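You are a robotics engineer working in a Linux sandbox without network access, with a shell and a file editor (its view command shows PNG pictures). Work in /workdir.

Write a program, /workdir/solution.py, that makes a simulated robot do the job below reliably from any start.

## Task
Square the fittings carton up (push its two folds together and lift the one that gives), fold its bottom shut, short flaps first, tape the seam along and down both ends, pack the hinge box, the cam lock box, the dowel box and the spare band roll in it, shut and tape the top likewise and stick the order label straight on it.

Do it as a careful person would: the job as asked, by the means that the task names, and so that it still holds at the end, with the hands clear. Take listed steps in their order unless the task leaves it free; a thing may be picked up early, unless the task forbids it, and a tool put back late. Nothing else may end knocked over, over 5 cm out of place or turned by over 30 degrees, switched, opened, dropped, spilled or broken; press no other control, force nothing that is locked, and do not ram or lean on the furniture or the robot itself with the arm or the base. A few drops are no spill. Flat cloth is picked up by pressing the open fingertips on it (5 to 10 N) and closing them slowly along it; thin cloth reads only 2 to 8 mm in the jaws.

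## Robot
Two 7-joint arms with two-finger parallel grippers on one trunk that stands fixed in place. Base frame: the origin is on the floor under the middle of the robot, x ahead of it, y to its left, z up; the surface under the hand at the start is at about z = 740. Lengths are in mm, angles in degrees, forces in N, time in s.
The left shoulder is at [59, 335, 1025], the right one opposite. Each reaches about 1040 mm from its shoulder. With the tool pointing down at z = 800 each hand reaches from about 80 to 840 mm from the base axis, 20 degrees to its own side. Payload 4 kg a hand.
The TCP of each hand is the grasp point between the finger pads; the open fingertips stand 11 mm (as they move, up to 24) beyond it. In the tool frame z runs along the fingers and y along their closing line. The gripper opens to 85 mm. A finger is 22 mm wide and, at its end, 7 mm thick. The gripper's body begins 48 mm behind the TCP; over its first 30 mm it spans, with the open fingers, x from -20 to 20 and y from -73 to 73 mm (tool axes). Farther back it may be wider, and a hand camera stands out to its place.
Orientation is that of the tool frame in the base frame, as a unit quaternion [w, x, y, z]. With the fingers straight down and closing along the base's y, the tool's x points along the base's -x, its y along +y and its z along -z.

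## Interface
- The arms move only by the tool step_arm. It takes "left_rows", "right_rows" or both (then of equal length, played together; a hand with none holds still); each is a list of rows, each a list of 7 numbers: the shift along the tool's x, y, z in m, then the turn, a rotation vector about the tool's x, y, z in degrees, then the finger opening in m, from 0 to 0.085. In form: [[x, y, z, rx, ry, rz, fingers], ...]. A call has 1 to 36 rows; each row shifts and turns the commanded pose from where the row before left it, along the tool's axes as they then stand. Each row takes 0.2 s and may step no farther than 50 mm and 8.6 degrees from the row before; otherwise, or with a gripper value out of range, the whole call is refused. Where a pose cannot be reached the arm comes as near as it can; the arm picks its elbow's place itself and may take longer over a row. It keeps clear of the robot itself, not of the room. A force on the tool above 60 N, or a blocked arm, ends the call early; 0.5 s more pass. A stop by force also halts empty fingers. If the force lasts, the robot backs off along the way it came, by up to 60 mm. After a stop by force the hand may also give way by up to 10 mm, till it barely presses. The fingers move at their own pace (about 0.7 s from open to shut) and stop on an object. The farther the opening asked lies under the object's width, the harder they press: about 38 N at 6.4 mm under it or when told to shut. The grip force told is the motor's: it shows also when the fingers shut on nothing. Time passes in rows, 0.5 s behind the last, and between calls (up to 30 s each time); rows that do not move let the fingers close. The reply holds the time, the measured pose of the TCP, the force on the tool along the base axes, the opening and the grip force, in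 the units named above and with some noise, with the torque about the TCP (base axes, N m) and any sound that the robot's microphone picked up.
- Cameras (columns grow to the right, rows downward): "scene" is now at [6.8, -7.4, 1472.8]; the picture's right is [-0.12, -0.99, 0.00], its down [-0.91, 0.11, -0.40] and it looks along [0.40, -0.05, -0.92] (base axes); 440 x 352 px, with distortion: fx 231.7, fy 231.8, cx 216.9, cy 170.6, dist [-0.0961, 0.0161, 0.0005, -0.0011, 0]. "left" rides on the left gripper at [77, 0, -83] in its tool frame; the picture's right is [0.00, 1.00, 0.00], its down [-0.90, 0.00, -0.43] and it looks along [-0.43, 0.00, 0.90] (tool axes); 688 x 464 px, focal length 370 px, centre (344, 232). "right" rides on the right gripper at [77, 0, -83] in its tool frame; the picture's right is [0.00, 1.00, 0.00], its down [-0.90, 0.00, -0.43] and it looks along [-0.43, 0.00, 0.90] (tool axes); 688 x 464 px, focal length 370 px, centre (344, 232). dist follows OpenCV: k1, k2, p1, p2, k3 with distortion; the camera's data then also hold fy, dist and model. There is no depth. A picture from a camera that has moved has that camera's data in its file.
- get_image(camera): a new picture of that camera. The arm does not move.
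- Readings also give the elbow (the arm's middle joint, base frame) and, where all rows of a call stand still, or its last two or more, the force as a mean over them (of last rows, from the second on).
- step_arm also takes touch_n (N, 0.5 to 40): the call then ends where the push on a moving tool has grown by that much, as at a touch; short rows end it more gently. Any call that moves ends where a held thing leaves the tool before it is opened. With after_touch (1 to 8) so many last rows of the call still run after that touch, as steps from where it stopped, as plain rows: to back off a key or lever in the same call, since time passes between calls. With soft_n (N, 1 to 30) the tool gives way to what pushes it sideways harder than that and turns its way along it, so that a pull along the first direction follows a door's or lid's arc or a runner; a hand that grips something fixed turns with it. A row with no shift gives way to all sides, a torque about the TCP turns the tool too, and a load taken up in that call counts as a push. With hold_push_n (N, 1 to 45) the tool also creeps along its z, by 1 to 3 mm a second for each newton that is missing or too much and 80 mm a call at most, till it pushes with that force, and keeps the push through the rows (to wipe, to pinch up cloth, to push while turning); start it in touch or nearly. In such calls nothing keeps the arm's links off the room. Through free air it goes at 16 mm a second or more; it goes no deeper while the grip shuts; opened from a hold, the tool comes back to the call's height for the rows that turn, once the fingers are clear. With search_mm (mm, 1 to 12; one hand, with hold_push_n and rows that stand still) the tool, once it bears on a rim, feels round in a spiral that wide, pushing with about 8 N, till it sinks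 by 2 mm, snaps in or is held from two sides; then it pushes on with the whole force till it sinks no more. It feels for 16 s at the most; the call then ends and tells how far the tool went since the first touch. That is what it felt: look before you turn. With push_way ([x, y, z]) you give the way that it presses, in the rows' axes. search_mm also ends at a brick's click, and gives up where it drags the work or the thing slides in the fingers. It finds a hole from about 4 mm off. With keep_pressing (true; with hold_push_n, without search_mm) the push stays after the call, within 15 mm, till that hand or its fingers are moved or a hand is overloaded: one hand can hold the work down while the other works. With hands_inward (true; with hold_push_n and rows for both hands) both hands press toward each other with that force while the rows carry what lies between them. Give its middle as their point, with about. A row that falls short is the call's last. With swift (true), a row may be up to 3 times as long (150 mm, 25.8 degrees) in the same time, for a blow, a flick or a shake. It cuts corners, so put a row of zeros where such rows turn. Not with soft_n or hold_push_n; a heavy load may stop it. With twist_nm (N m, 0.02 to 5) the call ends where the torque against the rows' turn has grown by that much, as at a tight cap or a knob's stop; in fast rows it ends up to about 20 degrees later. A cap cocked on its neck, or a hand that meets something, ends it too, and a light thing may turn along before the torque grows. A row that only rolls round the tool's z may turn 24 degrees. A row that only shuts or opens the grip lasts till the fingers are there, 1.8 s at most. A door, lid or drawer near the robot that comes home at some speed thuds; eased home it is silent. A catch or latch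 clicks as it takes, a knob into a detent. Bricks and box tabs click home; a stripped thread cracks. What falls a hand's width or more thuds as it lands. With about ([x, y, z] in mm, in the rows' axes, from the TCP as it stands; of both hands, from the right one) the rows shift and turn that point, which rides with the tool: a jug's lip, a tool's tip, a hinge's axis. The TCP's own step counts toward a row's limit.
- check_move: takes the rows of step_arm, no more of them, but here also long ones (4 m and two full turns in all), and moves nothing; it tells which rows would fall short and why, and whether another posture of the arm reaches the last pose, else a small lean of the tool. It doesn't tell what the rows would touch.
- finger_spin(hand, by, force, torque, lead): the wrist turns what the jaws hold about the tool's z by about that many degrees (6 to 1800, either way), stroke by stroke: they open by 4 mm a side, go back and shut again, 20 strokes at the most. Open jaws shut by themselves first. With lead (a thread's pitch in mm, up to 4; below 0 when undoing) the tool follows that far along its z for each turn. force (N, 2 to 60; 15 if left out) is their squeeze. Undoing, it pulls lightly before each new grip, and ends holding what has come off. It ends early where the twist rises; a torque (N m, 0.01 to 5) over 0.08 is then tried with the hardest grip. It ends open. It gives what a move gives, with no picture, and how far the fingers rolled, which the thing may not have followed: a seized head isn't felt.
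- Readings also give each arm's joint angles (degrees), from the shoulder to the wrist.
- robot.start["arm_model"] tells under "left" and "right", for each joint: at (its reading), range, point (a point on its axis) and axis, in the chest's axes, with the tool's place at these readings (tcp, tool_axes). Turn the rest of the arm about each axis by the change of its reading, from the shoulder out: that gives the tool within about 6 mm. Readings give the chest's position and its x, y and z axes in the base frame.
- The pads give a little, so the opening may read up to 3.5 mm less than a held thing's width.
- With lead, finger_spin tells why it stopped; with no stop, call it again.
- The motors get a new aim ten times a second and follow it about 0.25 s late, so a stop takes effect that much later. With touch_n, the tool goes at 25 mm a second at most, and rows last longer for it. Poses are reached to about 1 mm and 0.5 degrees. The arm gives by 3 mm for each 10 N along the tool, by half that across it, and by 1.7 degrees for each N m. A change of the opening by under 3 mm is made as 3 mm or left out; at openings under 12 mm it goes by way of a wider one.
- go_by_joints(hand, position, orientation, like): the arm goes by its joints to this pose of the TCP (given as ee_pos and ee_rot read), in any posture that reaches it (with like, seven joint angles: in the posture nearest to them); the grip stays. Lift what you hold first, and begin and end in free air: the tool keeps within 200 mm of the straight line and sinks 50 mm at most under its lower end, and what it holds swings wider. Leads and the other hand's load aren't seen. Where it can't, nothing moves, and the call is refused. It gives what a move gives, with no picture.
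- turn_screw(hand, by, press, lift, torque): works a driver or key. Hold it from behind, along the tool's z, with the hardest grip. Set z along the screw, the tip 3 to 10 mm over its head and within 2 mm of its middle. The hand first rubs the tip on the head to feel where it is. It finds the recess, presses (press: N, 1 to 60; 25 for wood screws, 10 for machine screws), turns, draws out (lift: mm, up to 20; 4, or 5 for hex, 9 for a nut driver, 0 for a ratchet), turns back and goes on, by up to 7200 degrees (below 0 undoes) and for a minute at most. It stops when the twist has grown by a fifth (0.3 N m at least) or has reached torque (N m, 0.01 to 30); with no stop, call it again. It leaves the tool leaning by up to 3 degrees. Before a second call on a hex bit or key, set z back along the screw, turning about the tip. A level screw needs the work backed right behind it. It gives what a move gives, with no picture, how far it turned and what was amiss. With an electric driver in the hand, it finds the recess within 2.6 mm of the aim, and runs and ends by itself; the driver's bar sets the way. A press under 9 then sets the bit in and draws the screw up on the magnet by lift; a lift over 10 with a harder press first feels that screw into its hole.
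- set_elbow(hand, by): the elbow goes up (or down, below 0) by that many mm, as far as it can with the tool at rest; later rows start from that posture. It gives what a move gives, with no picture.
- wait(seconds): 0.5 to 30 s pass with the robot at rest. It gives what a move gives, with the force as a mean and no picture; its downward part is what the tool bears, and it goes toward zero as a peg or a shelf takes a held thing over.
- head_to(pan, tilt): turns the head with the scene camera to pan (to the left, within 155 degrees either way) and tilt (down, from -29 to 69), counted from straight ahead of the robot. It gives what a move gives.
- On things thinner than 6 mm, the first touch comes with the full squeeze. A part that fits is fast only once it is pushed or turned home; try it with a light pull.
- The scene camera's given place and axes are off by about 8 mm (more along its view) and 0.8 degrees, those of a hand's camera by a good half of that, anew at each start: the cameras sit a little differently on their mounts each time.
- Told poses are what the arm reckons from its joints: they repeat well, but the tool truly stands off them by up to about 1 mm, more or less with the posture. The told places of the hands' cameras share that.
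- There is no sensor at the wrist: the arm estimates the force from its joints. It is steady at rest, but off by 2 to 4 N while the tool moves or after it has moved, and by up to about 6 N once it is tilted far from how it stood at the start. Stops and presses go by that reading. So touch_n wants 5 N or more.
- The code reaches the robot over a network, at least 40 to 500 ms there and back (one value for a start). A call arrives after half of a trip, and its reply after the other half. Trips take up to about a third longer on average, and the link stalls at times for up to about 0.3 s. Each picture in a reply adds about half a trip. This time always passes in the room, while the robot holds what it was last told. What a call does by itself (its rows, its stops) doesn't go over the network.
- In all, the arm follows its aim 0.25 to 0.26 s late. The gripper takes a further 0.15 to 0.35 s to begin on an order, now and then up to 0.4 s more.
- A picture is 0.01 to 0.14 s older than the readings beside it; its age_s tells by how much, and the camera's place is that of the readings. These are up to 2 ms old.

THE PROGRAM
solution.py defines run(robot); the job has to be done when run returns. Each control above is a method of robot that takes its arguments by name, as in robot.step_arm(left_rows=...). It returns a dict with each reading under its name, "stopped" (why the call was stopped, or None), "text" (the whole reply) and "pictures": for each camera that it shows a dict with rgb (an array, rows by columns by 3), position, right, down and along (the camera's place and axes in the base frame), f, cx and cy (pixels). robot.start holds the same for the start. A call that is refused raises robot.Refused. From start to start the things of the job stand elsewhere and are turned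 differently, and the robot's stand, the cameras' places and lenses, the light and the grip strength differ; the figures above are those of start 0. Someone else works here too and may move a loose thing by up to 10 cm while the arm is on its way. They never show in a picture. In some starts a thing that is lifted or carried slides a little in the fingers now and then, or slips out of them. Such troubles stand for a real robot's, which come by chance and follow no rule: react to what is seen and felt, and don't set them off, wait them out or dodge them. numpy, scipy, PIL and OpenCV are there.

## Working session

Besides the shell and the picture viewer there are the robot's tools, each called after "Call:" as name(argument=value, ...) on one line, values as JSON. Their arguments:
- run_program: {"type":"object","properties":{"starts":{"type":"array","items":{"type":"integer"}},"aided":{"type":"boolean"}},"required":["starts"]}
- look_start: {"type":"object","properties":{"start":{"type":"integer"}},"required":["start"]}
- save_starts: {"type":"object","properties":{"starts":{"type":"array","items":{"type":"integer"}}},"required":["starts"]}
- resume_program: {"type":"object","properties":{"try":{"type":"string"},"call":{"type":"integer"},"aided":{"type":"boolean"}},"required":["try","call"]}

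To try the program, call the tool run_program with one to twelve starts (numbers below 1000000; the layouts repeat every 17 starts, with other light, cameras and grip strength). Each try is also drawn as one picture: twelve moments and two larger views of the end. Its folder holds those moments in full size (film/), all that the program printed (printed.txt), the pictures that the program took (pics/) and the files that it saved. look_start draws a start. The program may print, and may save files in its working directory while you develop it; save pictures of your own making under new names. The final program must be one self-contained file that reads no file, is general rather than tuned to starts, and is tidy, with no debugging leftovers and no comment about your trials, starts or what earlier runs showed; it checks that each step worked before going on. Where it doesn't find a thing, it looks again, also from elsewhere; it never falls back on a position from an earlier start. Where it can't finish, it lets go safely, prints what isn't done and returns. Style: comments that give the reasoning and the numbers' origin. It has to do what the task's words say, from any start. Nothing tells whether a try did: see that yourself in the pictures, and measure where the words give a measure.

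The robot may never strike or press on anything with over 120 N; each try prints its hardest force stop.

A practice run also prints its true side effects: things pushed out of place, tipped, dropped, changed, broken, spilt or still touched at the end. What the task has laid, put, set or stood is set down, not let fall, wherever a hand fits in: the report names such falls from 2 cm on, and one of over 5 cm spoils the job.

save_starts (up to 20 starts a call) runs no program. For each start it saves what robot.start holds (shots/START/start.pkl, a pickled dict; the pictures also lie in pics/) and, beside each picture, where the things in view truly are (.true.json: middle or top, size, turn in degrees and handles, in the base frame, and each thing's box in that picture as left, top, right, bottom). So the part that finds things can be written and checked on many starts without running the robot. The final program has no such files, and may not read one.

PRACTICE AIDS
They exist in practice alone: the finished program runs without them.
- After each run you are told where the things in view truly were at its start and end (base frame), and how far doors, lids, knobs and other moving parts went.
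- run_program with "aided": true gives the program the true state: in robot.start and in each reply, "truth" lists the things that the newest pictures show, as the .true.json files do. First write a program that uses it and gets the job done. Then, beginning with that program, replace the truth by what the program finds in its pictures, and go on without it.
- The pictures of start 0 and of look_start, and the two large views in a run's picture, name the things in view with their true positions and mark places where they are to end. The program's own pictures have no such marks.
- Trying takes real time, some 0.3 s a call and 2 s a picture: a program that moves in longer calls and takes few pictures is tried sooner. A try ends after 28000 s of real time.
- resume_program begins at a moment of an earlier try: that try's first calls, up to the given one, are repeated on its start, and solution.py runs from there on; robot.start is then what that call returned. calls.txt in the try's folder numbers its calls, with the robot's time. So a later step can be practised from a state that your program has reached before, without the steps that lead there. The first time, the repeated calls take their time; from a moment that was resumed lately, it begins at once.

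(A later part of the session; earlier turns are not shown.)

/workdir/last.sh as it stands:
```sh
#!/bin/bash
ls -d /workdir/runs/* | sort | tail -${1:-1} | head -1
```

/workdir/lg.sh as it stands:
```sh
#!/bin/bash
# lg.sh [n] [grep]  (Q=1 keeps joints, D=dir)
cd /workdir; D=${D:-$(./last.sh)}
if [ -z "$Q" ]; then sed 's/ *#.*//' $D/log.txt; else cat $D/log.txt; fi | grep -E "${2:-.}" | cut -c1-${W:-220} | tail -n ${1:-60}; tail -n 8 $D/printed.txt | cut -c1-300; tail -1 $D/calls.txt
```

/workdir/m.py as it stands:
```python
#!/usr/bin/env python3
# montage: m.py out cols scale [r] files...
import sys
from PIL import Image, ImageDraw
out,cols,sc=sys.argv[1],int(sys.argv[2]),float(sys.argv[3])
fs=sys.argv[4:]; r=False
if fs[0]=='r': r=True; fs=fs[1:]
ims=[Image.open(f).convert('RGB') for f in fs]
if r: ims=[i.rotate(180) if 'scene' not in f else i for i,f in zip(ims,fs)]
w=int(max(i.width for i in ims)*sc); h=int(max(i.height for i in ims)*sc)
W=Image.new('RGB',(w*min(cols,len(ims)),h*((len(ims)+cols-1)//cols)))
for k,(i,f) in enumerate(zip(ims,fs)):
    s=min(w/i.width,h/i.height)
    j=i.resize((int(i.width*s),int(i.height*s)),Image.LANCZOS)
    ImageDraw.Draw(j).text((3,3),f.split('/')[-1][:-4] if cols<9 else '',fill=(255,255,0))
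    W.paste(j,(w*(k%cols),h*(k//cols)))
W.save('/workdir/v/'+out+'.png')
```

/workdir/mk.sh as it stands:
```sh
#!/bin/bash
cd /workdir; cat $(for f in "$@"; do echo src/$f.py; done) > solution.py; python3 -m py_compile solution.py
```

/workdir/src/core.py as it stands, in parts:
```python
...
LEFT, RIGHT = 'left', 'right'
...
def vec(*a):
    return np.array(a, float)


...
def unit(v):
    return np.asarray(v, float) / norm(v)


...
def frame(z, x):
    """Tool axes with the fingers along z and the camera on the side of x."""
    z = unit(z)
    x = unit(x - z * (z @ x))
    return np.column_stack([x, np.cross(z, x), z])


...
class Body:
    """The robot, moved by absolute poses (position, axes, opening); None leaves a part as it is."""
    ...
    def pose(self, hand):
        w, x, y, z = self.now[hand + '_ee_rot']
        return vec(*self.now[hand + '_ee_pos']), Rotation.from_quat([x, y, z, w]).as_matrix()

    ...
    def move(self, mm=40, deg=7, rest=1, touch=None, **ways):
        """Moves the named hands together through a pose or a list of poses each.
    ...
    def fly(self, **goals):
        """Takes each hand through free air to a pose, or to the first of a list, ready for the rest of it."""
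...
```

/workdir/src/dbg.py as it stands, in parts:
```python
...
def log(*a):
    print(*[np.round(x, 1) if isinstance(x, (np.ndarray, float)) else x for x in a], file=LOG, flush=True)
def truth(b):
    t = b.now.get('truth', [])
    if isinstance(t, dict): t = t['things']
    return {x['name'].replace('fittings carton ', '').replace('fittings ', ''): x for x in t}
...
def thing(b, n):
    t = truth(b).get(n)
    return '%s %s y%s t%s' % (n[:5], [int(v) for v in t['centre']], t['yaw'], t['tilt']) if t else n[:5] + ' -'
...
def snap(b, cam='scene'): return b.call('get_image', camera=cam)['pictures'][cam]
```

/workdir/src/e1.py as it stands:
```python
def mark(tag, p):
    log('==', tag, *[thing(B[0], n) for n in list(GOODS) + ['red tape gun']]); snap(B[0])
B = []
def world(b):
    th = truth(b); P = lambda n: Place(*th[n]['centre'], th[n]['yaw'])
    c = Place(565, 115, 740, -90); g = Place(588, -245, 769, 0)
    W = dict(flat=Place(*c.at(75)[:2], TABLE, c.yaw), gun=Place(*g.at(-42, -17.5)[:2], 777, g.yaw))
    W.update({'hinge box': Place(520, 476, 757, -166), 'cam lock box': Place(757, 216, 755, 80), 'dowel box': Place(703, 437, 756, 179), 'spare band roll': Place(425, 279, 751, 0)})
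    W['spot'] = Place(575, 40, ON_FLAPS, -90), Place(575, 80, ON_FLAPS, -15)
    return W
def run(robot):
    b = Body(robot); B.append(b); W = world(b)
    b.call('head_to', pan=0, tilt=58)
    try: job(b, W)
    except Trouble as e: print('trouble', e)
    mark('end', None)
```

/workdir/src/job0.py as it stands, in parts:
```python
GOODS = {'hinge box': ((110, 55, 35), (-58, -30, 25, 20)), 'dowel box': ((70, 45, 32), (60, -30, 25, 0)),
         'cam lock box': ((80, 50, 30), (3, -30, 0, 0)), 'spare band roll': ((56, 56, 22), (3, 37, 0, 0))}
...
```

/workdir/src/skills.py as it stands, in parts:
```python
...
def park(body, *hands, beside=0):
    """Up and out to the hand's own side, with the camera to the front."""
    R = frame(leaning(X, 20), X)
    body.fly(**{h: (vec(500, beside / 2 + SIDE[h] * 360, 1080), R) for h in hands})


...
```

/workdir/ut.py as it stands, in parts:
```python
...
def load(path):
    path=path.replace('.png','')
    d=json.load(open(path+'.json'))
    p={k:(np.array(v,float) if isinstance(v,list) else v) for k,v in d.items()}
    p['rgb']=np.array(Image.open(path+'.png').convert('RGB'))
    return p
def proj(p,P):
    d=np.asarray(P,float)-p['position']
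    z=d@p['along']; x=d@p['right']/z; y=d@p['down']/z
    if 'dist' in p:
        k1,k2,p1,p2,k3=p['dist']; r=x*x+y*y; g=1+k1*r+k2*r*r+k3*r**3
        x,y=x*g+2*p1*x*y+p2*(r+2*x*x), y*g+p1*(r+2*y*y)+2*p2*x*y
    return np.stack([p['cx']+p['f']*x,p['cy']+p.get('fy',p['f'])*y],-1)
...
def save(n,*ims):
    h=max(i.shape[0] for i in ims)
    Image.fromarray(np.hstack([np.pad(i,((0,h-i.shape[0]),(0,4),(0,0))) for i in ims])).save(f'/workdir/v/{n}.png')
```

```bash
cd /workdir; W=190 ./lg.sh 75
```

```text
106 carry:476 l[644 134 874] e[6 8 1] F[8 7 1] g60 r[503 -1 871] e[-7 -3 -3] F[-8 -11 -1] g59 | 519,12,864 y-47 t90 I575,65,906 W 90 . 90 B 90 . 90 90 T 0 . 0 0
107 carry:478 l[659 145 872] e[-0 -1 -1] F[-2 -0 1] g60 r[488 -17 873] e[-1 1 -0] F[2 -1 1] g58 | 518,11,864 y-47 t90 I574,63,906 W 90 . 90 B 90 . 90 90 T 0 . 0 0
108 carry:479 l[633 165 1030] e[-0 0 -0] F[-1 0 -1] g60 r[466 -34 1048] e[-0 1 -0] F[1 -1 0] g62 | 518,11,864 y-47 t90 I574,63,906 W 90 . 90 B 90 . 90 90 T 0 . 0 0
109 settle:326 | 518,11,864 y-47 t90 I574,63,906 W 90 . 90 B 90 . 90 90 T 0 . 0 0
110 carry:472 l[450 194 1048] e[0 -0 0] F[-0 0 0] g60 r[650 -77 1030] e[-0 1 -0] F[1 0 0] g61 | 518,11,864 y-47 t90 I574,63,906 W 90 . 90 B 90 . 90 90 T 0 . 0 0
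111 settle:326 | 518,11,864 y-47 t90 I574,63,906 W 90 . 90 B 90 . 90 90 T 0 . 0 0
112 carry:473 l[470 174 874] e[-0 -1 -0] F[-2 0 0] g60 r[677 -51 873] e[-0 0 -0] F[2 0 0] g61 | 518,11,864 y-47 t90 I574,63,906 W 90 . 90 B 90 . 90 90 T 0 . 0 0
113 carry:474 l[486 157 873] e[-4 3 -1] F[-9 8 2] g60 r[665 -39 873] e[7 -9 0] F[9 -8 -0] g60 | 521,8,864 y-47 t90 I577,60,906 W 90 . 90 B 90 . 90 90 T 0 . 0 0
114 carry:476 l[577 172 873] e[2 8 -1] F[-1 11 -1] g60 r[573 -93 873] e[2 -9 0] F[2 -13 -0] g59 | 501,40,864 y-90 t90 I578,40,906 W 90 . 90 B 90 . 90 90 T 0 . 1 0
115 carry:478 l[575 189 874] e[0 -4 0] F[-1 -1 -2] g60 r[572 -109 874] e[-0 4 1] F[1 -1 -1] g58 | 499,39,864 y-90 t90 I575,39,906 W 90 . 90 B 90 . 90 90 T 0 . 1 0 STOP stopped in row 4 (righ
116 carry:478 l[575 193 874] e[0 0 -0] F[-1 -1 0] g60 r[571 -114 874] e[-0 -0 1] F[2 -1 -0] g58 | 499,39,864 y-90 t90 I575,39,906 W 90 . 90 B 90 . 90 90 T 0 . 1 0
117 carry:479 l[573 221 1049] e[0 -0 0] F[1 1 -0] g60 r[573 -142 1049] e[0 -1 0] F[2 0 -1] g58 | 499,39,864 y-90 t90 I575,39,906 W 90 . 90 B 90 . 90 90 T 0 . 1 0
== flip2 hinge [520, 476, 757] y-166.0 t0 dowel [703, 437, 756] y179.0 t0 cam l [757, 216, 755] y80.0 t0 spare [425, 279, 751] y-145.0 t0 red t [589, -246, 769] y0.0 t0
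119 carry:472 l[573 221 1048] e[0 -0 -0] F[1 1 -0] g60 r[573 -142 1048] e[0 -0 0] F[2 0 -1] g58 | 499,39,864 y-90 t90 I575,39,906 W 90 . 90 B 90 . 90 90 T 0 . 1 0
120 settle:326 | 499,39,864 y-90 t90 I575,39,906 W 90 . 90 B 90 . 90 90 T 0 . 1 0
121 carry:473 l[567 193 870] e[-1 -0 0] F[-1 0 -1] g60 r[567 -113 869] e[0 -0 -0] F[2 -2 -0] g58 | 499,39,864 y-90 t90 I575,39,906 W 90 . 90 B 90 . 90 90 T 0 . 1 0
122 carry:474 l[569 172 870] e[2 8 -0] F[-1 12 0] g60 r[569 -93 869] e[2 -9 -0] F[3 -14 1] g59 | 501,40,864 y-90 t90 I578,40,906 W 90 . 90 B 90 . 90 90 T 0 . 0 1
123 carry:476 l[582 172 826] e[1 8 2] F[-2 11 4] g61 r[582 -92 826] e[1 -8 1] F[-1 -13 3] g59 | 576,40,895 y-90 t180 I618,40,819 W 90 . 90 B 89 . 90 90 T 0 . 0 1
124 carry:478 l[580 193 825] e[-1 -0 0] F[-2 0 1] g60 r[580 -114 825] e[-0 -0 -0] F[1 1 -0] g58 | 574,40,895 y-90 t180 I616,40,819 W 90 . 90 B 89 . 90 90 T 0 . 0 1
125 carry:479 l[571 221 1003] e[-1 -0 0] F[-2 1 -2] g60 r[572 -142 1003] e[-1 -1 0] F[2 -1 -1] g58 | 574,40,895 y-90 t180 I616,40,819 W 90 . 90 B 89 . 90 90 T 0 . 0 1
== flip3 hinge [520, 476, 757] y-166.0 t0 dowel [703, 437, 756] y179.0 t0 cam l [757, 216, 755] y80.0 t0 spare [425, 279, 751] y-145.0 t0 red t [589, -246, 769] y0.0 t0
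127 carry:472 l[571 221 1003] e[-1 -0 -0] F[-2 1 -2] g60 r[572 -142 1003] e[-1 -0 0] F[2 -1 -1] g58 | 574,40,895 y-90 t180 I616,40,819 W 90 . 90 B 89 . 90 90 T 0 0 0 .
128 carry:473 l[548 193 825] e[-1 -1 0] F[2 1 -1] g60 r[550 -114 825] e[0 -1 0] F[2 -0 -0] g58 | 574,40,895 y-90 t180 I616,40,819 W 90 . 90 B 89 . 90 90 T 0 0 0 .
129 carry:474 l[551 172 825] e[1 8 -0] F[-2 11 1] g61 r[551 -93 824] e[1 -9 -1] F[2 -13 0] g59 | 576,39,895 y-90 t180 I618,39,819 W 90 . 90 B 89 . 90 90 T 0 0 0 1
130 carry:476 l[582 172 815] e[1 8 1] F[-2 15 4] g61 r[583 -93 814] e[1 -9 0] F[1 -14 2] g59 | 653,40,790 y-90 t90 I576,39,748 W 90 . 90 B 89 . 90 90 T 0 0 0 .
131 carry:478 l[580 193 813] e[-1 0 -1] F[-3 0 -0] g60 r[580 -113 813] e[-1 0 -1] F[1 1 1] g58 | 652,40,790 y-90 t90 I575,40,748 W 90 . 90 B 89 . 90 90 T 0 0 0 .
132 carry:479 l[571 221 994] e[-2 -0 -1] F[-3 -0 0] g60 r[571 -141 993] e[-1 -0 -1] F[1 -1 -1] g58 | 652,40,790 y-90 t90 I575,40,748 W 90 . 90 B 89 . . 90 T 0 0 0 1
== park hinge [520, 476, 757] y-166.0 t0 dowel [703, 437, 756] y179.0 t0 cam l [757, 216, 755] y80.0 t0 spare [425, 279, 751] y-145.0 t0 red t [589, -246, 769] y0.0 t0
134 park:378 r[499 -360 1079] e[-1 -0 -1] F[1 -1 1] g58 | 652,40,790 y-90 t90 I575,40,748 W 90 . 90 B 89 . 90 90 T 0 0 0 1
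== hinge box hinge [520, 476, 757] y-166.0 t0 dowel [703, 437, 756] y179.0 t0 cam l [757, 216, 755] y80.0 t0 spare [425, 279, 751] y-145.0 t0 red t -
136 pack_good:651 l[499 470 896] e[-2 -1 -1] F[-3 -1 0] g85 | 652,40,790 y-90 t90 I575,40,748 W 90 90 90 B 89 . . . T 0 0 . 1
137 pack_good:652 l[500 470 816] e[-1 -1 -1] F[-1 -0 -1] g77 | 652,40,790 y-90 t90 I575,40,748 W 90 90 90 B 89 . . . T 0 0 . 1
138 pack_good:653 l[500 471 766] e[-1 -1 -1] F[-2 0 0] g77 | 652,40,790 y-90 t90 I575,40,748 W 90 90 90 B 89 . . 90 T 0 0 . .
139 pack_good:654 l[499 471 766] e[-1 -1 -1] F[-1 0 0] g54 | 652,40,790 y-90 t90 I575,40,748 W 90 90 90 B 89 . . 90 T 0 0 . .
140 pack_good:657 l[498 470 987] e[-2 -1 0] F[-1 0 -2] g54 | 652,40,790 y-90 t90 I575,40,748 W 90 90 . B 89 . . . T 0 0 . 1
141 pack_good:658 l[544 97 987] e[-2 -1 -1] F[-1 0 -0] g54 | 652,40,790 y-90 t90 I575,40,748 W 90 . 90 B 89 . 90 90 T 0 0 0 1
142 pack_good:659 l[547 94 840] e[2 -4 12] F[-1 -1 21] g54 | 652,40,790 y-90 t90 I575,40,748 W 90 . 90 B 89 . 90 90 T 0 0 0 3
143 pack_good:660 l[545 97 783] e[0 -1 0] F[-0 2 3] g54 | 643,38,790 y-91 t90 I566,40,748 W 90 90 90 B 89 . 90 90 T 0 . 0 -1
144 pack_good:662 l[545 97 782] e[0 -1 -1] F[-1 2 2] g63 | 643,38,790 y-91 t90 I566,40,748 W 90 90 90 B 89 . 90 90 T 0 . 0 -1
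145 pack_good:663 l[545 83 814] e[-0 -0 -1] F[-1 1 -0] g63 | 643,38,790 y-91 t90 I566,40,748 W 90 90 90 B 89 . 90 90 T 0 . 0 -1
146 pack_good:664 l[544 83 989] e[-1 -1 -1] F[-2 -2 2] g63 | 643,38,790 y-91 t90 I566,40,748 W 90 90 90 B 89 . . 90 T 0 0 0 -1
== dowel box hinge [565, 106, 765] y-176.0 t0 dowel [703, 437, 756] y179.0 t0 cam l [757, 216, 755] y80.0 t0 spare [425, 279, 751] y-145.0 t0 red t -
148 pack_good:651 l[701 438 896] e[-2 1 -1] F[-2 -3 2] g85 | 643,38,790 y-91 t90 I566,40,748 W 90 . . B 89 . 90 . T 0 0 0 .
149 pack_good:652 l[702 437 816] e[-2 -0 -1] F[-1 2 1] g67 | 643,38,790 y-91 t90 I566,40,748 W 90 . . B 89 . 90 . T 0 0 0 .
150 pack_good:653 l[702 436 766] e[-1 -0 -1] F[-1 -1 1] g67 | 643,38,790 y-91 t90 I566,40,748 W 90 . . B 89 . 90 . T 0 0 0 .
151 pack_good:654 l[702 437 767] e[-1 -0 -0] F[-2 -1 2] g44 | 643,38,790 y-91 t90 I566,40,748 W 90 . . B 89 . 90 . T 0 0 0 .
152 pack_good:657 l[701 437 986] e[-2 0 -1] F[-1 -3 -0] g44 | 643,38,790 y-91 t90 I566,40,748 W 90 . . B 89 . . . T 0 0 0 .
153 pack_good:658 l[544 -21 984] e[-2 -1 -2] F[-1 -1 -1] g44 | 643,38,790 y-91 t90 I566,40,748 W 90 . 90 B . 89 90 90 T 0 0 0 -1
154 pack_good:659 l[544 -20 824] e[-1 0 -2] F[-2 0 -1] g44 | 643,38,790 y-91 t90 I566,40,748 W 90 . 90 B 89 89 90 90 T . 0 0 -1
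155 pack_good:660 l[545 -20 781] e[-0 0 -0] F[-3 -1 1] g44 | 643,38,790 y-91 t90 I566,40,748 W 90 . 90 B 89 89 90 90 T . 0 -1 -1
156 pack_good:662 l[545 -20 780] e[-0 0 -1] F[-2 -2 -0] g54 | 643,38,790 y-91 t90 I566,40,748 W 90 . 90 B 89 89 90 90 T . 0 -1 -1
157 pack_good:663 l[545 -5 812] e[0 0 -1] F[-1 -1 -1] g54 | 643,38,790 y-91 t90 I566,40,748 W 90 . 90 B 89 89 90 90 T . 0 -1 -1
158 pack_good:664 l[544 -6 987] e[-1 -1 -1] F[-1 -1 2] g54 | 643,38,790 y-91 t90 I566,40,748 W 90 . 90 B . 89 90 90 T 0 0 -1 -1
== cam lock box hinge [565, 106, 765] y-176.0 t0 dowel [546, -27, 763] y180.0 t0 cam l [757, 216, 755] y80.0 t0 spare [425, 279, 751] y-145.0 t0 red t -
160 pack_good:651 l[741 218 892] e[-2 -0 -1] F[-1 1 2] g85 | 643,38,790 y-91 t90 I566,40,748 W 90 . 90 B 89 . 90 90 T 0 . -1 -1
161 pack_good:652 l[756 216 816] e[-1 0 -0] F[-2 -2 -1] g72 | 643,38,790 y-91 t90 I566,40,748 W 90 . 90 B 89 89 90 90 T 0 . -1 .
162 pack_good:653 l[756 216 766] e[-1 -0 -0] F[-1 -1 1] g72 | 643,38,790 y-91 t90 I566,40,748 W 90 . 90 B 89 89 90 90 T 0 . -1 .
163 pack_good:654 l[756 216 767] e[-1 0 -0] F[-2 -0 2] g50 | 643,38,790 y-91 t90 I566,40,748 W 90 . 90 B 89 89 90 90 T 0 . -1 .
164 pack_good:657 l[710 224 968] e[-1 0 -1] F[-2 -3 -2] g50 | 643,38,790 y-91 t90 I566,40,748 W 90 . 90 B 89 . 90 . T 0 . -1 -1
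165 pack_good:658 l[543 37 974] e[-2 0 -2] F[-2 1 0] g50 | 643,38,790 y-91 t90 I566,40,748 W 90 . 90 B . 89 90 90 T 0 0 -1 -1
166 pack_good:659 l[544 37 814] e[-1 0 -2] F[-1 -2 -1] g50 | 643,38,790 y-91 t90 I566,40,748 W 90 . 90 B 89 89 90 90 T . 0 -1 -1
167 pack_good:660 l[544 37 770] e[-1 -0 -0] F[-4 -2 2] g50 | 643,38,790 y-91 t90 I566,40,748 W 90 . 90 B 89 89 90 90 T . 0 -1 -1
168 pack_good:662 l[545 38 769] e[-0 1 -2] F[-4 -1 -2] g58 | 643,38,790 y-91 t90 I566,40,748 W 90 . 90 B 89 89 90 90 T . 0 -1 -1
169 pack_good:663 l[545 37 804] e[-0 0 -2] F[-2 1 0] g58 | 643,38,790 y-91 t90 I566,40,748 W 90 . 90 B 89 89 90 90 T . 0 -1 -1
170 pack_good:664 l[544 37 979] e[-1 0 -2] F[-1 0 2] g58 | 643,38,790 y-91 t90 I566,40,748 W 90 . 90 B . 89 90 90 T 0 0 -1 -1
== spare band roll hinge [566, 109, 765] y-179.0 t0 dowel [546, -28, 763] y-180.0 t0 cam l [545, 37, 759] y1.0 t0 spare [425, 279, 751] y-145.0 t0 red t -
172 pack_good:651 l[423 280 894] e[-2 1 -2] F[1 -2 2] g85 | 643,38,790 y-91 t90 I566,40,748 W 90 . 90 B 89 . 90 90 T 0 . -1 -1
173 pack_good:652 l[424 279 814] e[-1 0 -3] F[1 -2 1] g78 | 643,38,790 y-91 t90 I566,40,748 W 90 . 90 B 89 . 90 90 T 0 . -1 -1
174 pack_good:653 l[424 279 764] e[-1 0 -3] F[-2 -1 -2] g78 | 643,38,790 y-91 t90 I566,40,748 W 90 . 90 B 89 89 90 90 T 0 . . -1
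175 pack_good:654 l[424 279 764] e[-1 0 -3] F[-2 -1 -2] g57 | 643,38,790 y-91 t90 I566,40,748 W 90 . 90 B 89 89 90 90 T 0 . . -1
176 pack_good:657 l[423 278 985] e[-2 -1 -2] F[-1 2 0] g57 | 643,38,790 y-91 t90 I566,40,748 W 90 . 90 B 89 . . 90 T 0 . -1 -1
177 pack_good:658 l[610 38 972] e[-2 1 -4] F[-3 -2 0] g57 | 643,38,790 y-91 t90 I566,40,748 W 90 . 90 B 89 89 90 . T 0 0 -1 -1
178 pack_good:659 l[613 37 828] e[1 0 12] F[-7 4 24] g57 | 643,38,790 y-91 t90 I566,40,748 W 90 . 90 B 89 89 90 90 T 0 0 0 .
179 pack_good:660 l[619 35 810] e[7 -2 39] F[-2 -0 6] g57 | 653,37,790 y-91 t90 I577,38,748 W 90 . 90 B 89 89 90 90 T . 0 9 -1 STOP stopped in row 8 (left hand): the force on the tool passed
== end hinge [583, 102, 765] y-175.0 t0 dowel [559, -31, 763] y-178.0 t0 cam l [556, 32, 759] y3.0 t0 spare [620, 34, 796] y31.0 t4 red t -
trouble stopped in row 8 (left hand): the force on the tool passed its limit at 87 N (the readings are from after the stop); the commanded pose is now the measured one
180 480.6 s get_image
```

View /workdir/runs/031_start10/film.png

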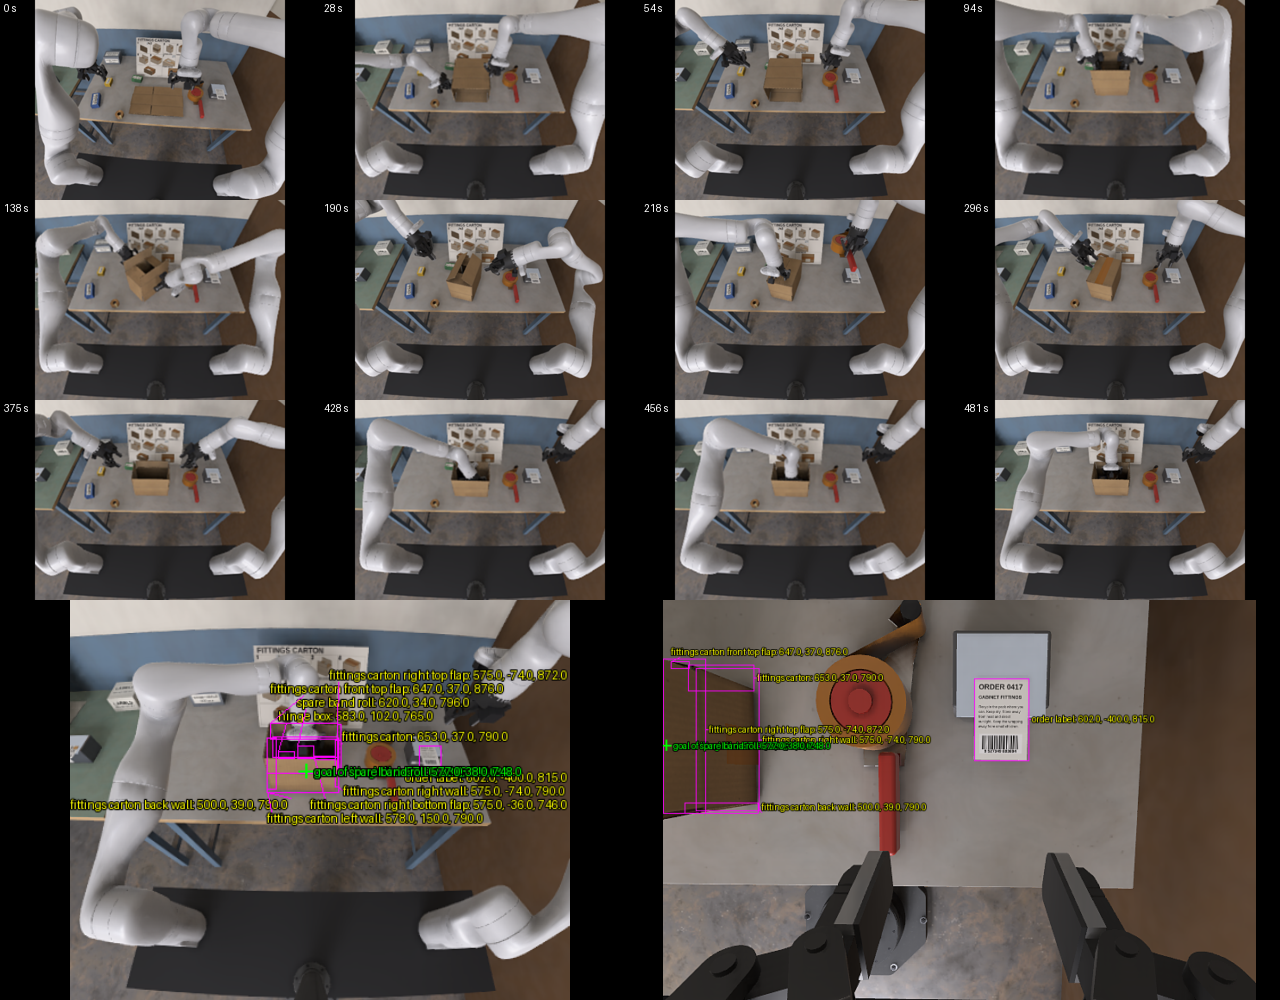

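```bash
cd /workdir
cat > src/e2.py <<'E'
def run(robot):
    b = Body(robot); B.append(b)
    def cx():
        snap(b); t = truth(b); c = t['carton']
        log('   carton', c['centre'], c['yaw'], 'tcp', b.pose(LEFT)[0])
    try:
        R = frame(-Z, X)
        b.fly(left=(vec(550, 40, 1010), R, 55))
        # side views of the left hand
        b.fly(right=(vec(520, -190, 1130), frame(unit(Y - .3 * Z), Z)))
        snap(b, 'right')
        b.move(left=(None, frame(-Z, Y)))
        snap(b, 'right')
        park(b, RIGHT)
        b.move(left=(vec(551, 40, 1010), R, 55))
        b.move(left=(vec(551, 40, 870),))
        b.move(left=(vec(551, 40, 775),), mm=8, touch=8); cx()
        for x in (561, 566, 541, 536, 551):
            b.move(left=(vec(x, 40, 775),), mm=2, rest=2); cx()
        b.move(left=(vec(551, 40, 1010),))
        t = truth(b)['carton']; x0 = t['centre'][0] - 76.5
        b.fly(left=(vec(x0, 60, 1010), frame(-Z, -Y), 55))
        b.move(left=(vec(x0, 60, 870),))
        b.move(left=(vec(x0, 60, 775),), mm=8, touch=8); cx()
        for d, g in ((15, 55), (-15, 55), (15, 0), (-25, 0)):
            b.move(left=(vec(x0 + d, 60, 775), None, g), mm=2, rest=2); cx()
    except Trouble as e: print('trouble', e)
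E
./mk.sh core skills plan job0 dbg e2
```

```text
(no output)
```

Call:
resume_program(try="031_start10", call=134, aided=true)

```text
start 10: the program crashed; ended at 380 s after 0 calls; force stops 0; side effects: none; picture: runs/032_start10/film.png
truly, at the start (base frame, mm): fittings carton middle [565.0, 115.0, 742.0], turned -90.0 degrees; hinge box middle [520.0, 476.0, 757.0], turned -166.0 degrees; fittings carton inside top [523.0, 115.0, 818.0], turned -90.0 degrees; cam lock box middle [757.0, 216.0, 755.0], turned 80.0 degrees; dowel box middle [703.0, 437.0, 756.0], turned 179.0 degrees; spare band roll middle [425.0, 279.0, 751.0], turned -145.0 degrees; order label middle [602.0, -400.0, 815.0], turned -90.0 degrees; fittings carton back bottom flap middle [479.0, -35.0, 751.0], turned to 0.0 degrees (shut 90.0, open 0.0); fittings carton back wall middle [565.0, -35.0, 751.0], turned to 178.0 degrees (shut 90.0, open 0.0); fittings carton left bottom flap middle [483.0, 150.0, 748.0], turned to 0.0 degrees (shut 90.0, open 0.0); red tape gun middle [588.0, -245.0, 769.0], turned 0.0 degrees; fittings carton back top flap middle [651.0, -35.0, 751.0], turned to 0.0 degrees (shut 90.0, open 0.0); fittings carton left wall middle [565.0, 150.0, 748.0], turned to 2.0 degrees (shut 90.0, open 0.0); fittings carton front bottom flap middle [479.0, 115.0, 742.0], turned to 0.0 degrees (shut 90.0, open 0.0); fittings carton left top flap middle [647.0, 150.0, 748.0], turned to 0.0 degrees (shut 90.0, open 0.0); fittings carton front top flap middle [651.0, 115.0, 742.0], turned to 0.0 degrees (shut 90.0, open 0.0)
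truly, at the end (base frame, mm): fittings carton middle [652.0, 40.0, 790.0], turned -90.0 degrees; hinge box middle [520.0, 476.0, 757.0], turned -166.0 degrees; fittings carton inside top [575.0, 40.0, 748.0], turned -90.0 degrees; cam lock box middle [757.0, 216.0, 755.0], turned 80.0 degrees; dowel box middle [703.0, 437.0, 756.0], turned 179.0 degrees; spare band roll middle [425.0, 279.0, 751.0], turned -145.0 degrees; order label middle [602.0, -400.0, 815.0], turned -90.0 degrees; fittings carton left top flap middle [575.0, 152.0, 872.0], turned to -0.0 degrees (shut 90.0, open 0.0); fittings carton left wall middle [575.0, 152.0, 790.0], turned to 90.0 degrees (shut 90.0, open 0.0); fittings carton back top flap middle [499.0, 40.0, 876.0], turned to 1.1 degrees (shut 90.0, open 0.0); fittings carton front top flap middle [651.0, 40.0, 876.0], turned to 0.5 degrees (shut 90.0, open 0.0); fittings carton left bottom flap middle [575.0, 114.0, 746.0], turned to 89.9 degrees (shut 90.0, open 0.0); fittings carton back wall middle [498.0, 40.0, 790.0], turned to 90.0 degrees (shut 90.0, open 0.0); fittings carton back bottom flap middle [536.0, 40.0, 742.0], turned to 90.2 degrees (shut 90.0, open 0.0); fittings carton front bottom flap middle [613.0, 40.0, 742.0], turned to 90.2 degrees (shut 90.0, open 0.0); fittings carton right top flap middle [575.0, -72.0, 872.0], turned to 0.0 degrees (shut 90.0, open 0.0)
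truly, parts that move: fittings carton back bottom flap turns from 90 (shut) to 0 (open) degrees: 0 at the start, 0 to 90.3 on the way, 90.2 at the end; fittings carton back wall turns from 90 (shut) to 0 (open) degrees: 178 at the start, 45 to 178 on the way, 90 at the end; fittings carton left bottom flap turns from 90 (shut) to 0 (open) degrees: 0 at the start, 0 to 127.5 on the way, 89.9 at the end; fittings carton back top flap turns from 90 (shut) to 0 (open) degrees: 0 at the start, -0.7 to 1.6 on the way, 1.1 at the end; fittings carton left wall turns from 90 (shut) to 0 (open) degrees: 2 at the start, 2 to 135 on the way, 90 at the end; fittings carton front bottom flap turns from 90 (shut) to 0 (open) degrees: 0 at the start, 0 to 90.6 on the way, 90.2 at the end; fittings carton left top flap turns from 90 (shut) to 0 (open) degrees: 0 at the start, 0 to 0 on the way, -0 at the end; fittings carton front top flap turns from 90 (shut) to 0 (open) degrees: 0 at the start, -1.2 to 4.8 on the way, 0.5 at the end
Traceback (most recent call last):
  File "solution.py", line 768, in run
    b = Body(robot); B.append(b)
                     ^
NameError: name 'B' is not defined. Did you mean: 'b'?
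```

```bash
cd /workdir && cat >> src/dbg.py <<'E'
B = []
def mark(tag, p=None):
    log('==', tag, *[thing(B[0], n) for n in list(GOODS) + ['red tape gun']]); snap(B[0])
E
sed -i '1,3d' src/e1.py; head -3 src/e1.py; ./mk.sh core skills plan job0 dbg e2
```

```text
def world(b):
    th = truth(b); P = lambda n: Place(*th[n]['centre'], th[n]['yaw'])
    c = Place(565, 115, 740, -90); g = Place(588, -245, 769, 0)
```

Call:
resume_program(try="031_start10", call=134, aided=true)

```text
start 10: the program ran to its end; ended at 419 s after 13 calls; force stops 0; side effects: pk carton back top is still touched; picture: runs/033_start10/film.png
truly, at the start (base frame, mm): fittings carton middle [565.0, 115.0, 742.0], turned -90.0 degrees; hinge box middle [520.0, 476.0, 757.0], turned -166.0 degrees; fittings carton inside top [523.0, 115.0, 818.0], turned -90.0 degrees; cam lock box middle [757.0, 216.0, 755.0], turned 80.0 degrees; dowel box middle [703.0, 437.0, 756.0], turned 179.0 degrees; spare band roll middle [425.0, 279.0, 751.0], turned -145.0 degrees; order label middle [602.0, -400.0, 815.0], turned -90.0 degrees; fittings carton back bottom flap middle [479.0, -35.0, 751.0], turned to 0.0 degrees (shut 90.0, open 0.0); fittings carton back wall middle [565.0, -35.0, 751.0], turned to 178.0 degrees (shut 90.0, open 0.0); fittings carton left bottom flap middle [483.0, 150.0, 748.0], turned to 0.0 degrees (shut 90.0, open 0.0); red tape gun middle [588.0, -245.0, 769.0], turned 0.0 degrees; fittings carton back top flap middle [651.0, -35.0, 751.0], turned to 0.0 degrees (shut 90.0, open 0.0); fittings carton left wall middle [565.0, 150.0, 748.0], turned to 2.0 degrees (shut 90.0, open 0.0); fittings carton front bottom flap middle [479.0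, 115.0, 742.0], turned to 0.0 degrees (shut 90.0, open 0.0); fittings carton left top flap middle [647.0, 150.0, 748.0], turned to 0.0 degrees (shut 90.0, open 0.0); fittings carton front top flap middle [651.0, 115.0, 742.0], turned to 0.0 degrees (shut 90.0, open 0.0)
truly, at the end (base frame, mm): fittings carton middle [652.0, 40.0, 790.0], turned -90.0 degrees; hinge box middle [520.0, 476.0, 757.0], turned -166.0 degrees; cam lock box middle [757.0, 216.0, 755.0], turned 80.0 degrees; dowel box middle [703.0, 437.0, 756.0], turned 179.0 degrees; spare band roll middle [425.0, 279.0, 751.0], turned -145.0 degrees; order label middle [602.0, -400.0, 815.0], turned -90.0 degrees; fittings carton back wall middle [498.0, 40.0, 790.0], turned to 90.0 degrees (shut 90.0, open 0.0); fittings carton back top flap middle [499.0, 40.0, 876.0], turned to 1.5 degrees (shut 90.0, open 0.0); fittings carton front top flap middle [651.0, 40.0, 876.0], turned to 0.5 degrees (shut 90.0, open 0.0); fittings carton left bottom flap middle [575.0, 114.0, 746.0], turned to 89.9 degrees (shut 90.0, open 0.0); fittings carton right wall middle [575.0, -72.0, 790.0], turned to 90.0 degrees (shut 90.0, open 0.0); fittings carton right top flap middle [575.0, -72.0, 872.0], turned to 0.0 degrees (shut 90.0, open 0.0); fittings carton left wall middle [575.0, 152.0, 790.0], turned to 90.0 degrees (shut 90.0, open 0.0); fittings carton left top flap middle [575.0, 152.0, 872.0], turned to -0.0 degrees (shut 90.0, open 0.0); red tape gun middle [589.0, -246.0, 769.0], turned 0.0 degrees; carton leaflet middle [899.0, 20.0, 873.0], turned -90.0 degrees
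truly, parts that move: fittings carton back bottom flap turns from 90 (shut) to 0 (open) degrees: 0 at the start, 0 to 90.2 on the way, 90.2 at the end; fittings carton back wall turns from 90 (shut) to 0 (open) degrees: 178 at the start, 90 to 178 on the way, 90 at the end; fittings carton left bottom flap turns from 90 (shut) to 0 (open) degrees: 0 at the start, 0 to 89.9 on the way, 89.9 at the end; fittings carton back top flap turns from 90 (shut) to 0 (open) degrees: 0 at the start, 0 to 1.5 on the way, 1.5 at the end; fittings carton left wall turns from 90 (shut) to 0 (open) degrees: 2 at the start, 2 to 90 on the way, 90 at the end; fittings carton front bottom flap turns from 90 (shut) to 0 (open) degrees: 0 at the start, 0 to 90.2 on the way, 90.2 at the end; fittings carton left top flap turns from 90 (shut) to 0 (open) degrees: 0 at the start, 0 to 0 on the way, -0 at the end; fittings carton front top flap turns from 90 (shut) to 0 (open) degrees: 0 at the start, 0 to 0.5 on the way, 0.5 at the end
trouble stopped in row 7 (left hand): the force on the tool changed by as much as was asked; the commanded pose now lies on the row's line, as far along as the tool got
```

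```bash
cd /workdir; W=150 ./lg.sh 60 'carton|STOP|e\[' ; ./m.py a 2 1 r $(ls $(./last.sh)/pics/*right.png | tail -2)
```

```text
1 run:777 l[551 40 1011] e[1 -0 1] F[-2 -2 -1] g55 | 652,40,790 y-90 t90 W 90 90 90 B 89 . 90 . T 0 0 0 1
2 run:779 r[517 -207 1125] e[-1 -0 0] F[1 -1 0] g58 | 652,40,790 y-90 t90 W 90 90 90 B 89 . 90 . T 0 0 0 1
3 run:779 r[519 -190 1130] e[-1 0 -0] F[0 0 0] g58 | 652,40,790 y-90 t90 W 90 90 90 B 89 . 90 . T 0 0 0 1
5 run:781 l[550 39 1010] e[0 -1 0] F[-0 -2 0] g55 | 652,40,790 y-90 t90 I575,40,748 W 90 90 90 B . . 90 90 T 0 0 0 1
8 park:378 r[502 -343 1085] e[0 -0 0] F[1 -1 -0] g58 | 652,40,790 y-90 t90 I575,40,748 W 90 90 90 B . . 90 90 T 0 0 0 1
9 park:378 r[500 -360 1080] e[0 -0 -0] F[2 -1 0] g58 | 652,40,790 y-90 t90 I575,40,748 W 90 90 90 B . . 90 90 T 0 0 0 1
11 run:784 l[552 40 1010] e[1 -0 0] F[-2 -2 1] g55 | 652,40,790 y-90 t90 I575,40,748 W 90 90 90 B . . 90 90 T 0 0 0 1
12 run:785 l[552 40 870] e[1 0 0] F[-3 0 2] g55 | 652,40,790 y-90 t90 I575,40,748 W 90 90 90 B . . 90 90 T 0 0 0 1
13 run:786 l[552 40 830] e[2 -0 55] F[-2 0 4] g55 | 652,40,790 y-90 t90 I575,40,748 W 90 90 90 B 89 . 90 90 T . 0 0 1 STOP stopped in row 7 (left hand
trouble stopped in row 7 (left hand): the force on the tool changed by as much as was asked; the commanded pose now lies on the row's line, as far along as the tool got
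147 419.0 s step_arm
```

View /workdir/v/a.png

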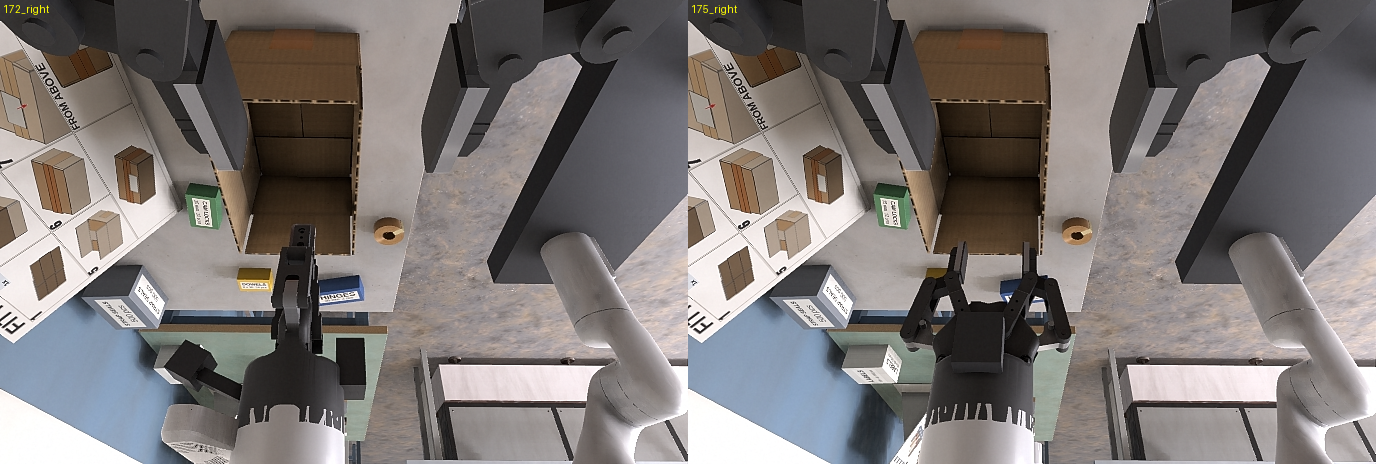

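```bash
cd /workdir && python3 - <<'E'
from ut import *
import glob
fs=sorted(glob.glob('runs/033_start10/pics/17*_right.png'))
out=[]
for f,c in zip(fs,[(551,40,1011),(550,39,1010)]):
    p=load(f); s=2.6
    xs=np.arange(-110,120,1/s); zs=np.arange(190,-35,-1/s)
    Xg,Zg=np.meshgrid(xs,zs)
    uv=proj(p,np.stack([c[0]+Xg,np.full_like(Xg,c[1]),c[2]+Zg],-1)).astype(np.float32)
    im=cv2.remap(p['rgb'],uv[...,0],uv[...,1],cv2.INTER_CUBIC); im=(255*(im/255.)**.6).astype(np.uint8)
    o=im.copy()
    for x in range(-100,120,20):
        cv2.line(o,(int((x+110)*s),0),(int((x+110)*s),999),(0,255,255),1); cv2.putText(im,str(x),(int((x+110)*s),10),0,.35,(255,0,0))
    for z in range(-20,190,20):
        cv2.line(o,(0,int((190-z)*s)),(999,int((190-z)*s)),(0,255,255),1); cv2.putText(im,str(z),(0,int((190-z)*s)),0,.35,(255,0,0))
    out.append(cv2.addWeighted(im,.8,o,.2,0))
save('a',*out)
E
```

```text
(no output)
```

View /workdir/v/a.png

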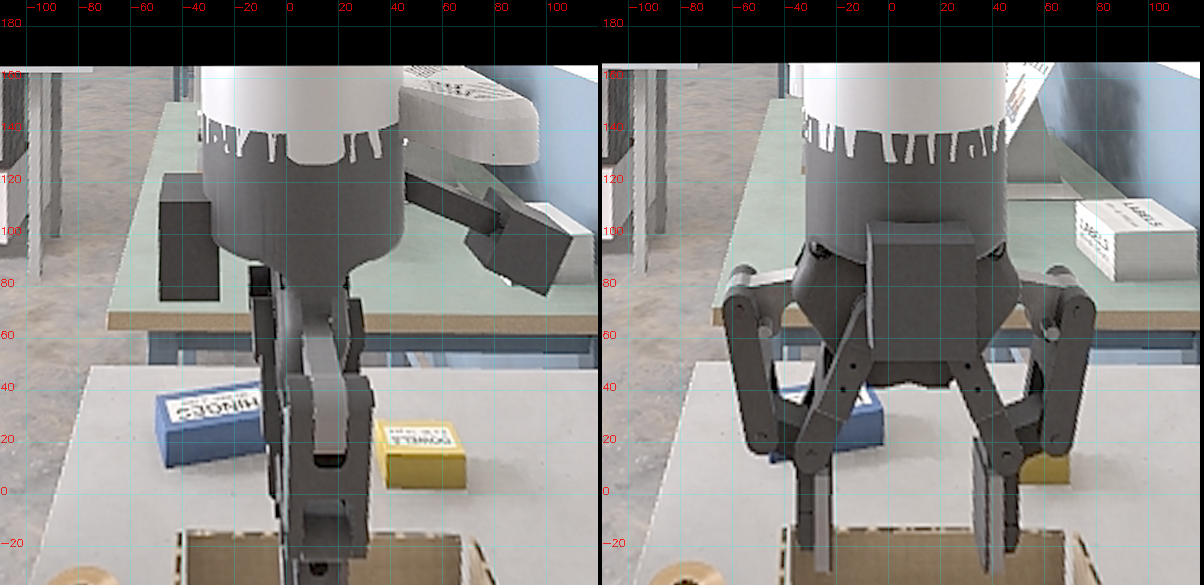

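```bash
cd /workdir && python3 - <<'E'
import json
d=json.load(open('shots/10/pics/000_scene.true.json'))
print({k:v for k,v in d.items() if k!='things'})
for t in d['things']:
    if any(k in t['name'] for k in('inside','box','roll','label','gun')) or t['name']=='fittings carton': print(t)
E
ls runs/033_start10/ runs/033_start10/pics | head -30
```

```text
{'time_s': 0.0}
{'name': 'fittings carton', 'centre': [565.0, 115.0, 742.0], 'size': [220.0, 96.0, 4.0], 'yaw': -90.0, 'tilt': 0, 'foot_top_z': [740.0, 743.0]}
{'name': 'hinge box', 'centre': [520.0, 476.0, 757.0], 'size': [110.0, 55.0, 35.0], 'yaw': -166.0, 'tilt': 0, 'foot_top_z': [740.0, 775.0], 'box': [98, 163, 117, 191]}
{'name': 'fittings carton inside', 'top': [523.0, 115.0, 818.0], 'size': [208.0, 138.0], 'yaw': -90.0}
{'name': 'cam lock box', 'centre': [757.0, 216.0, 755.0], 'size': [80.0, 50.0, 30.0], 'yaw': 80.0, 'tilt': 0, 'foot_top_z': [740.0, 770.0], 'box': [169, 132, 190, 146]}
{'name': 'dowel box', 'centre': [703.0, 437.0, 756.0], 'size': [70.0, 45.0, 32.0], 'yaw': 179.0, 'tilt': 0, 'foot_top_z': [740.0, 772.0], 'box': [122, 137, 138, 153]}
{'name': 'spare band roll', 'centre': [425.0, 279.0, 751.0], 'size': [55.0, 57.0, 22.0], 'yaw': -145.0, 'tilt': 0, 'foot_top_z': [740.0, 762.0], 'box': [140, 193, 157, 209]}
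{'name': 'order label', 'centre': [602.0, -400.0, 815.0], 'size': [60.0, 90.0, 0.0], 'yaw': -90.0, 'tilt': 0, 'foot_top_z': [814.0, 816.0], 'box': [317, 157, 337, 175]}
{'name': 'red tape gun', 'centre': [588.0, -245.0, 769.0], 'size': [307.0, 125.0, 58.0], 'yaw': 0.0, 'tilt': 0, 'foot_top_z': [740.0, 798.0], 'handles': [[495.0, -262.0, 769.0]], 'box': [268, 141, 298, 209]}
runs/033_start10/:
calls.txt
film
film.png
log.txt
pics
printed.txt
solution.py

runs/033_start10/pics:
172_right.json
172_right.png
175_right.json
175_right.png
```

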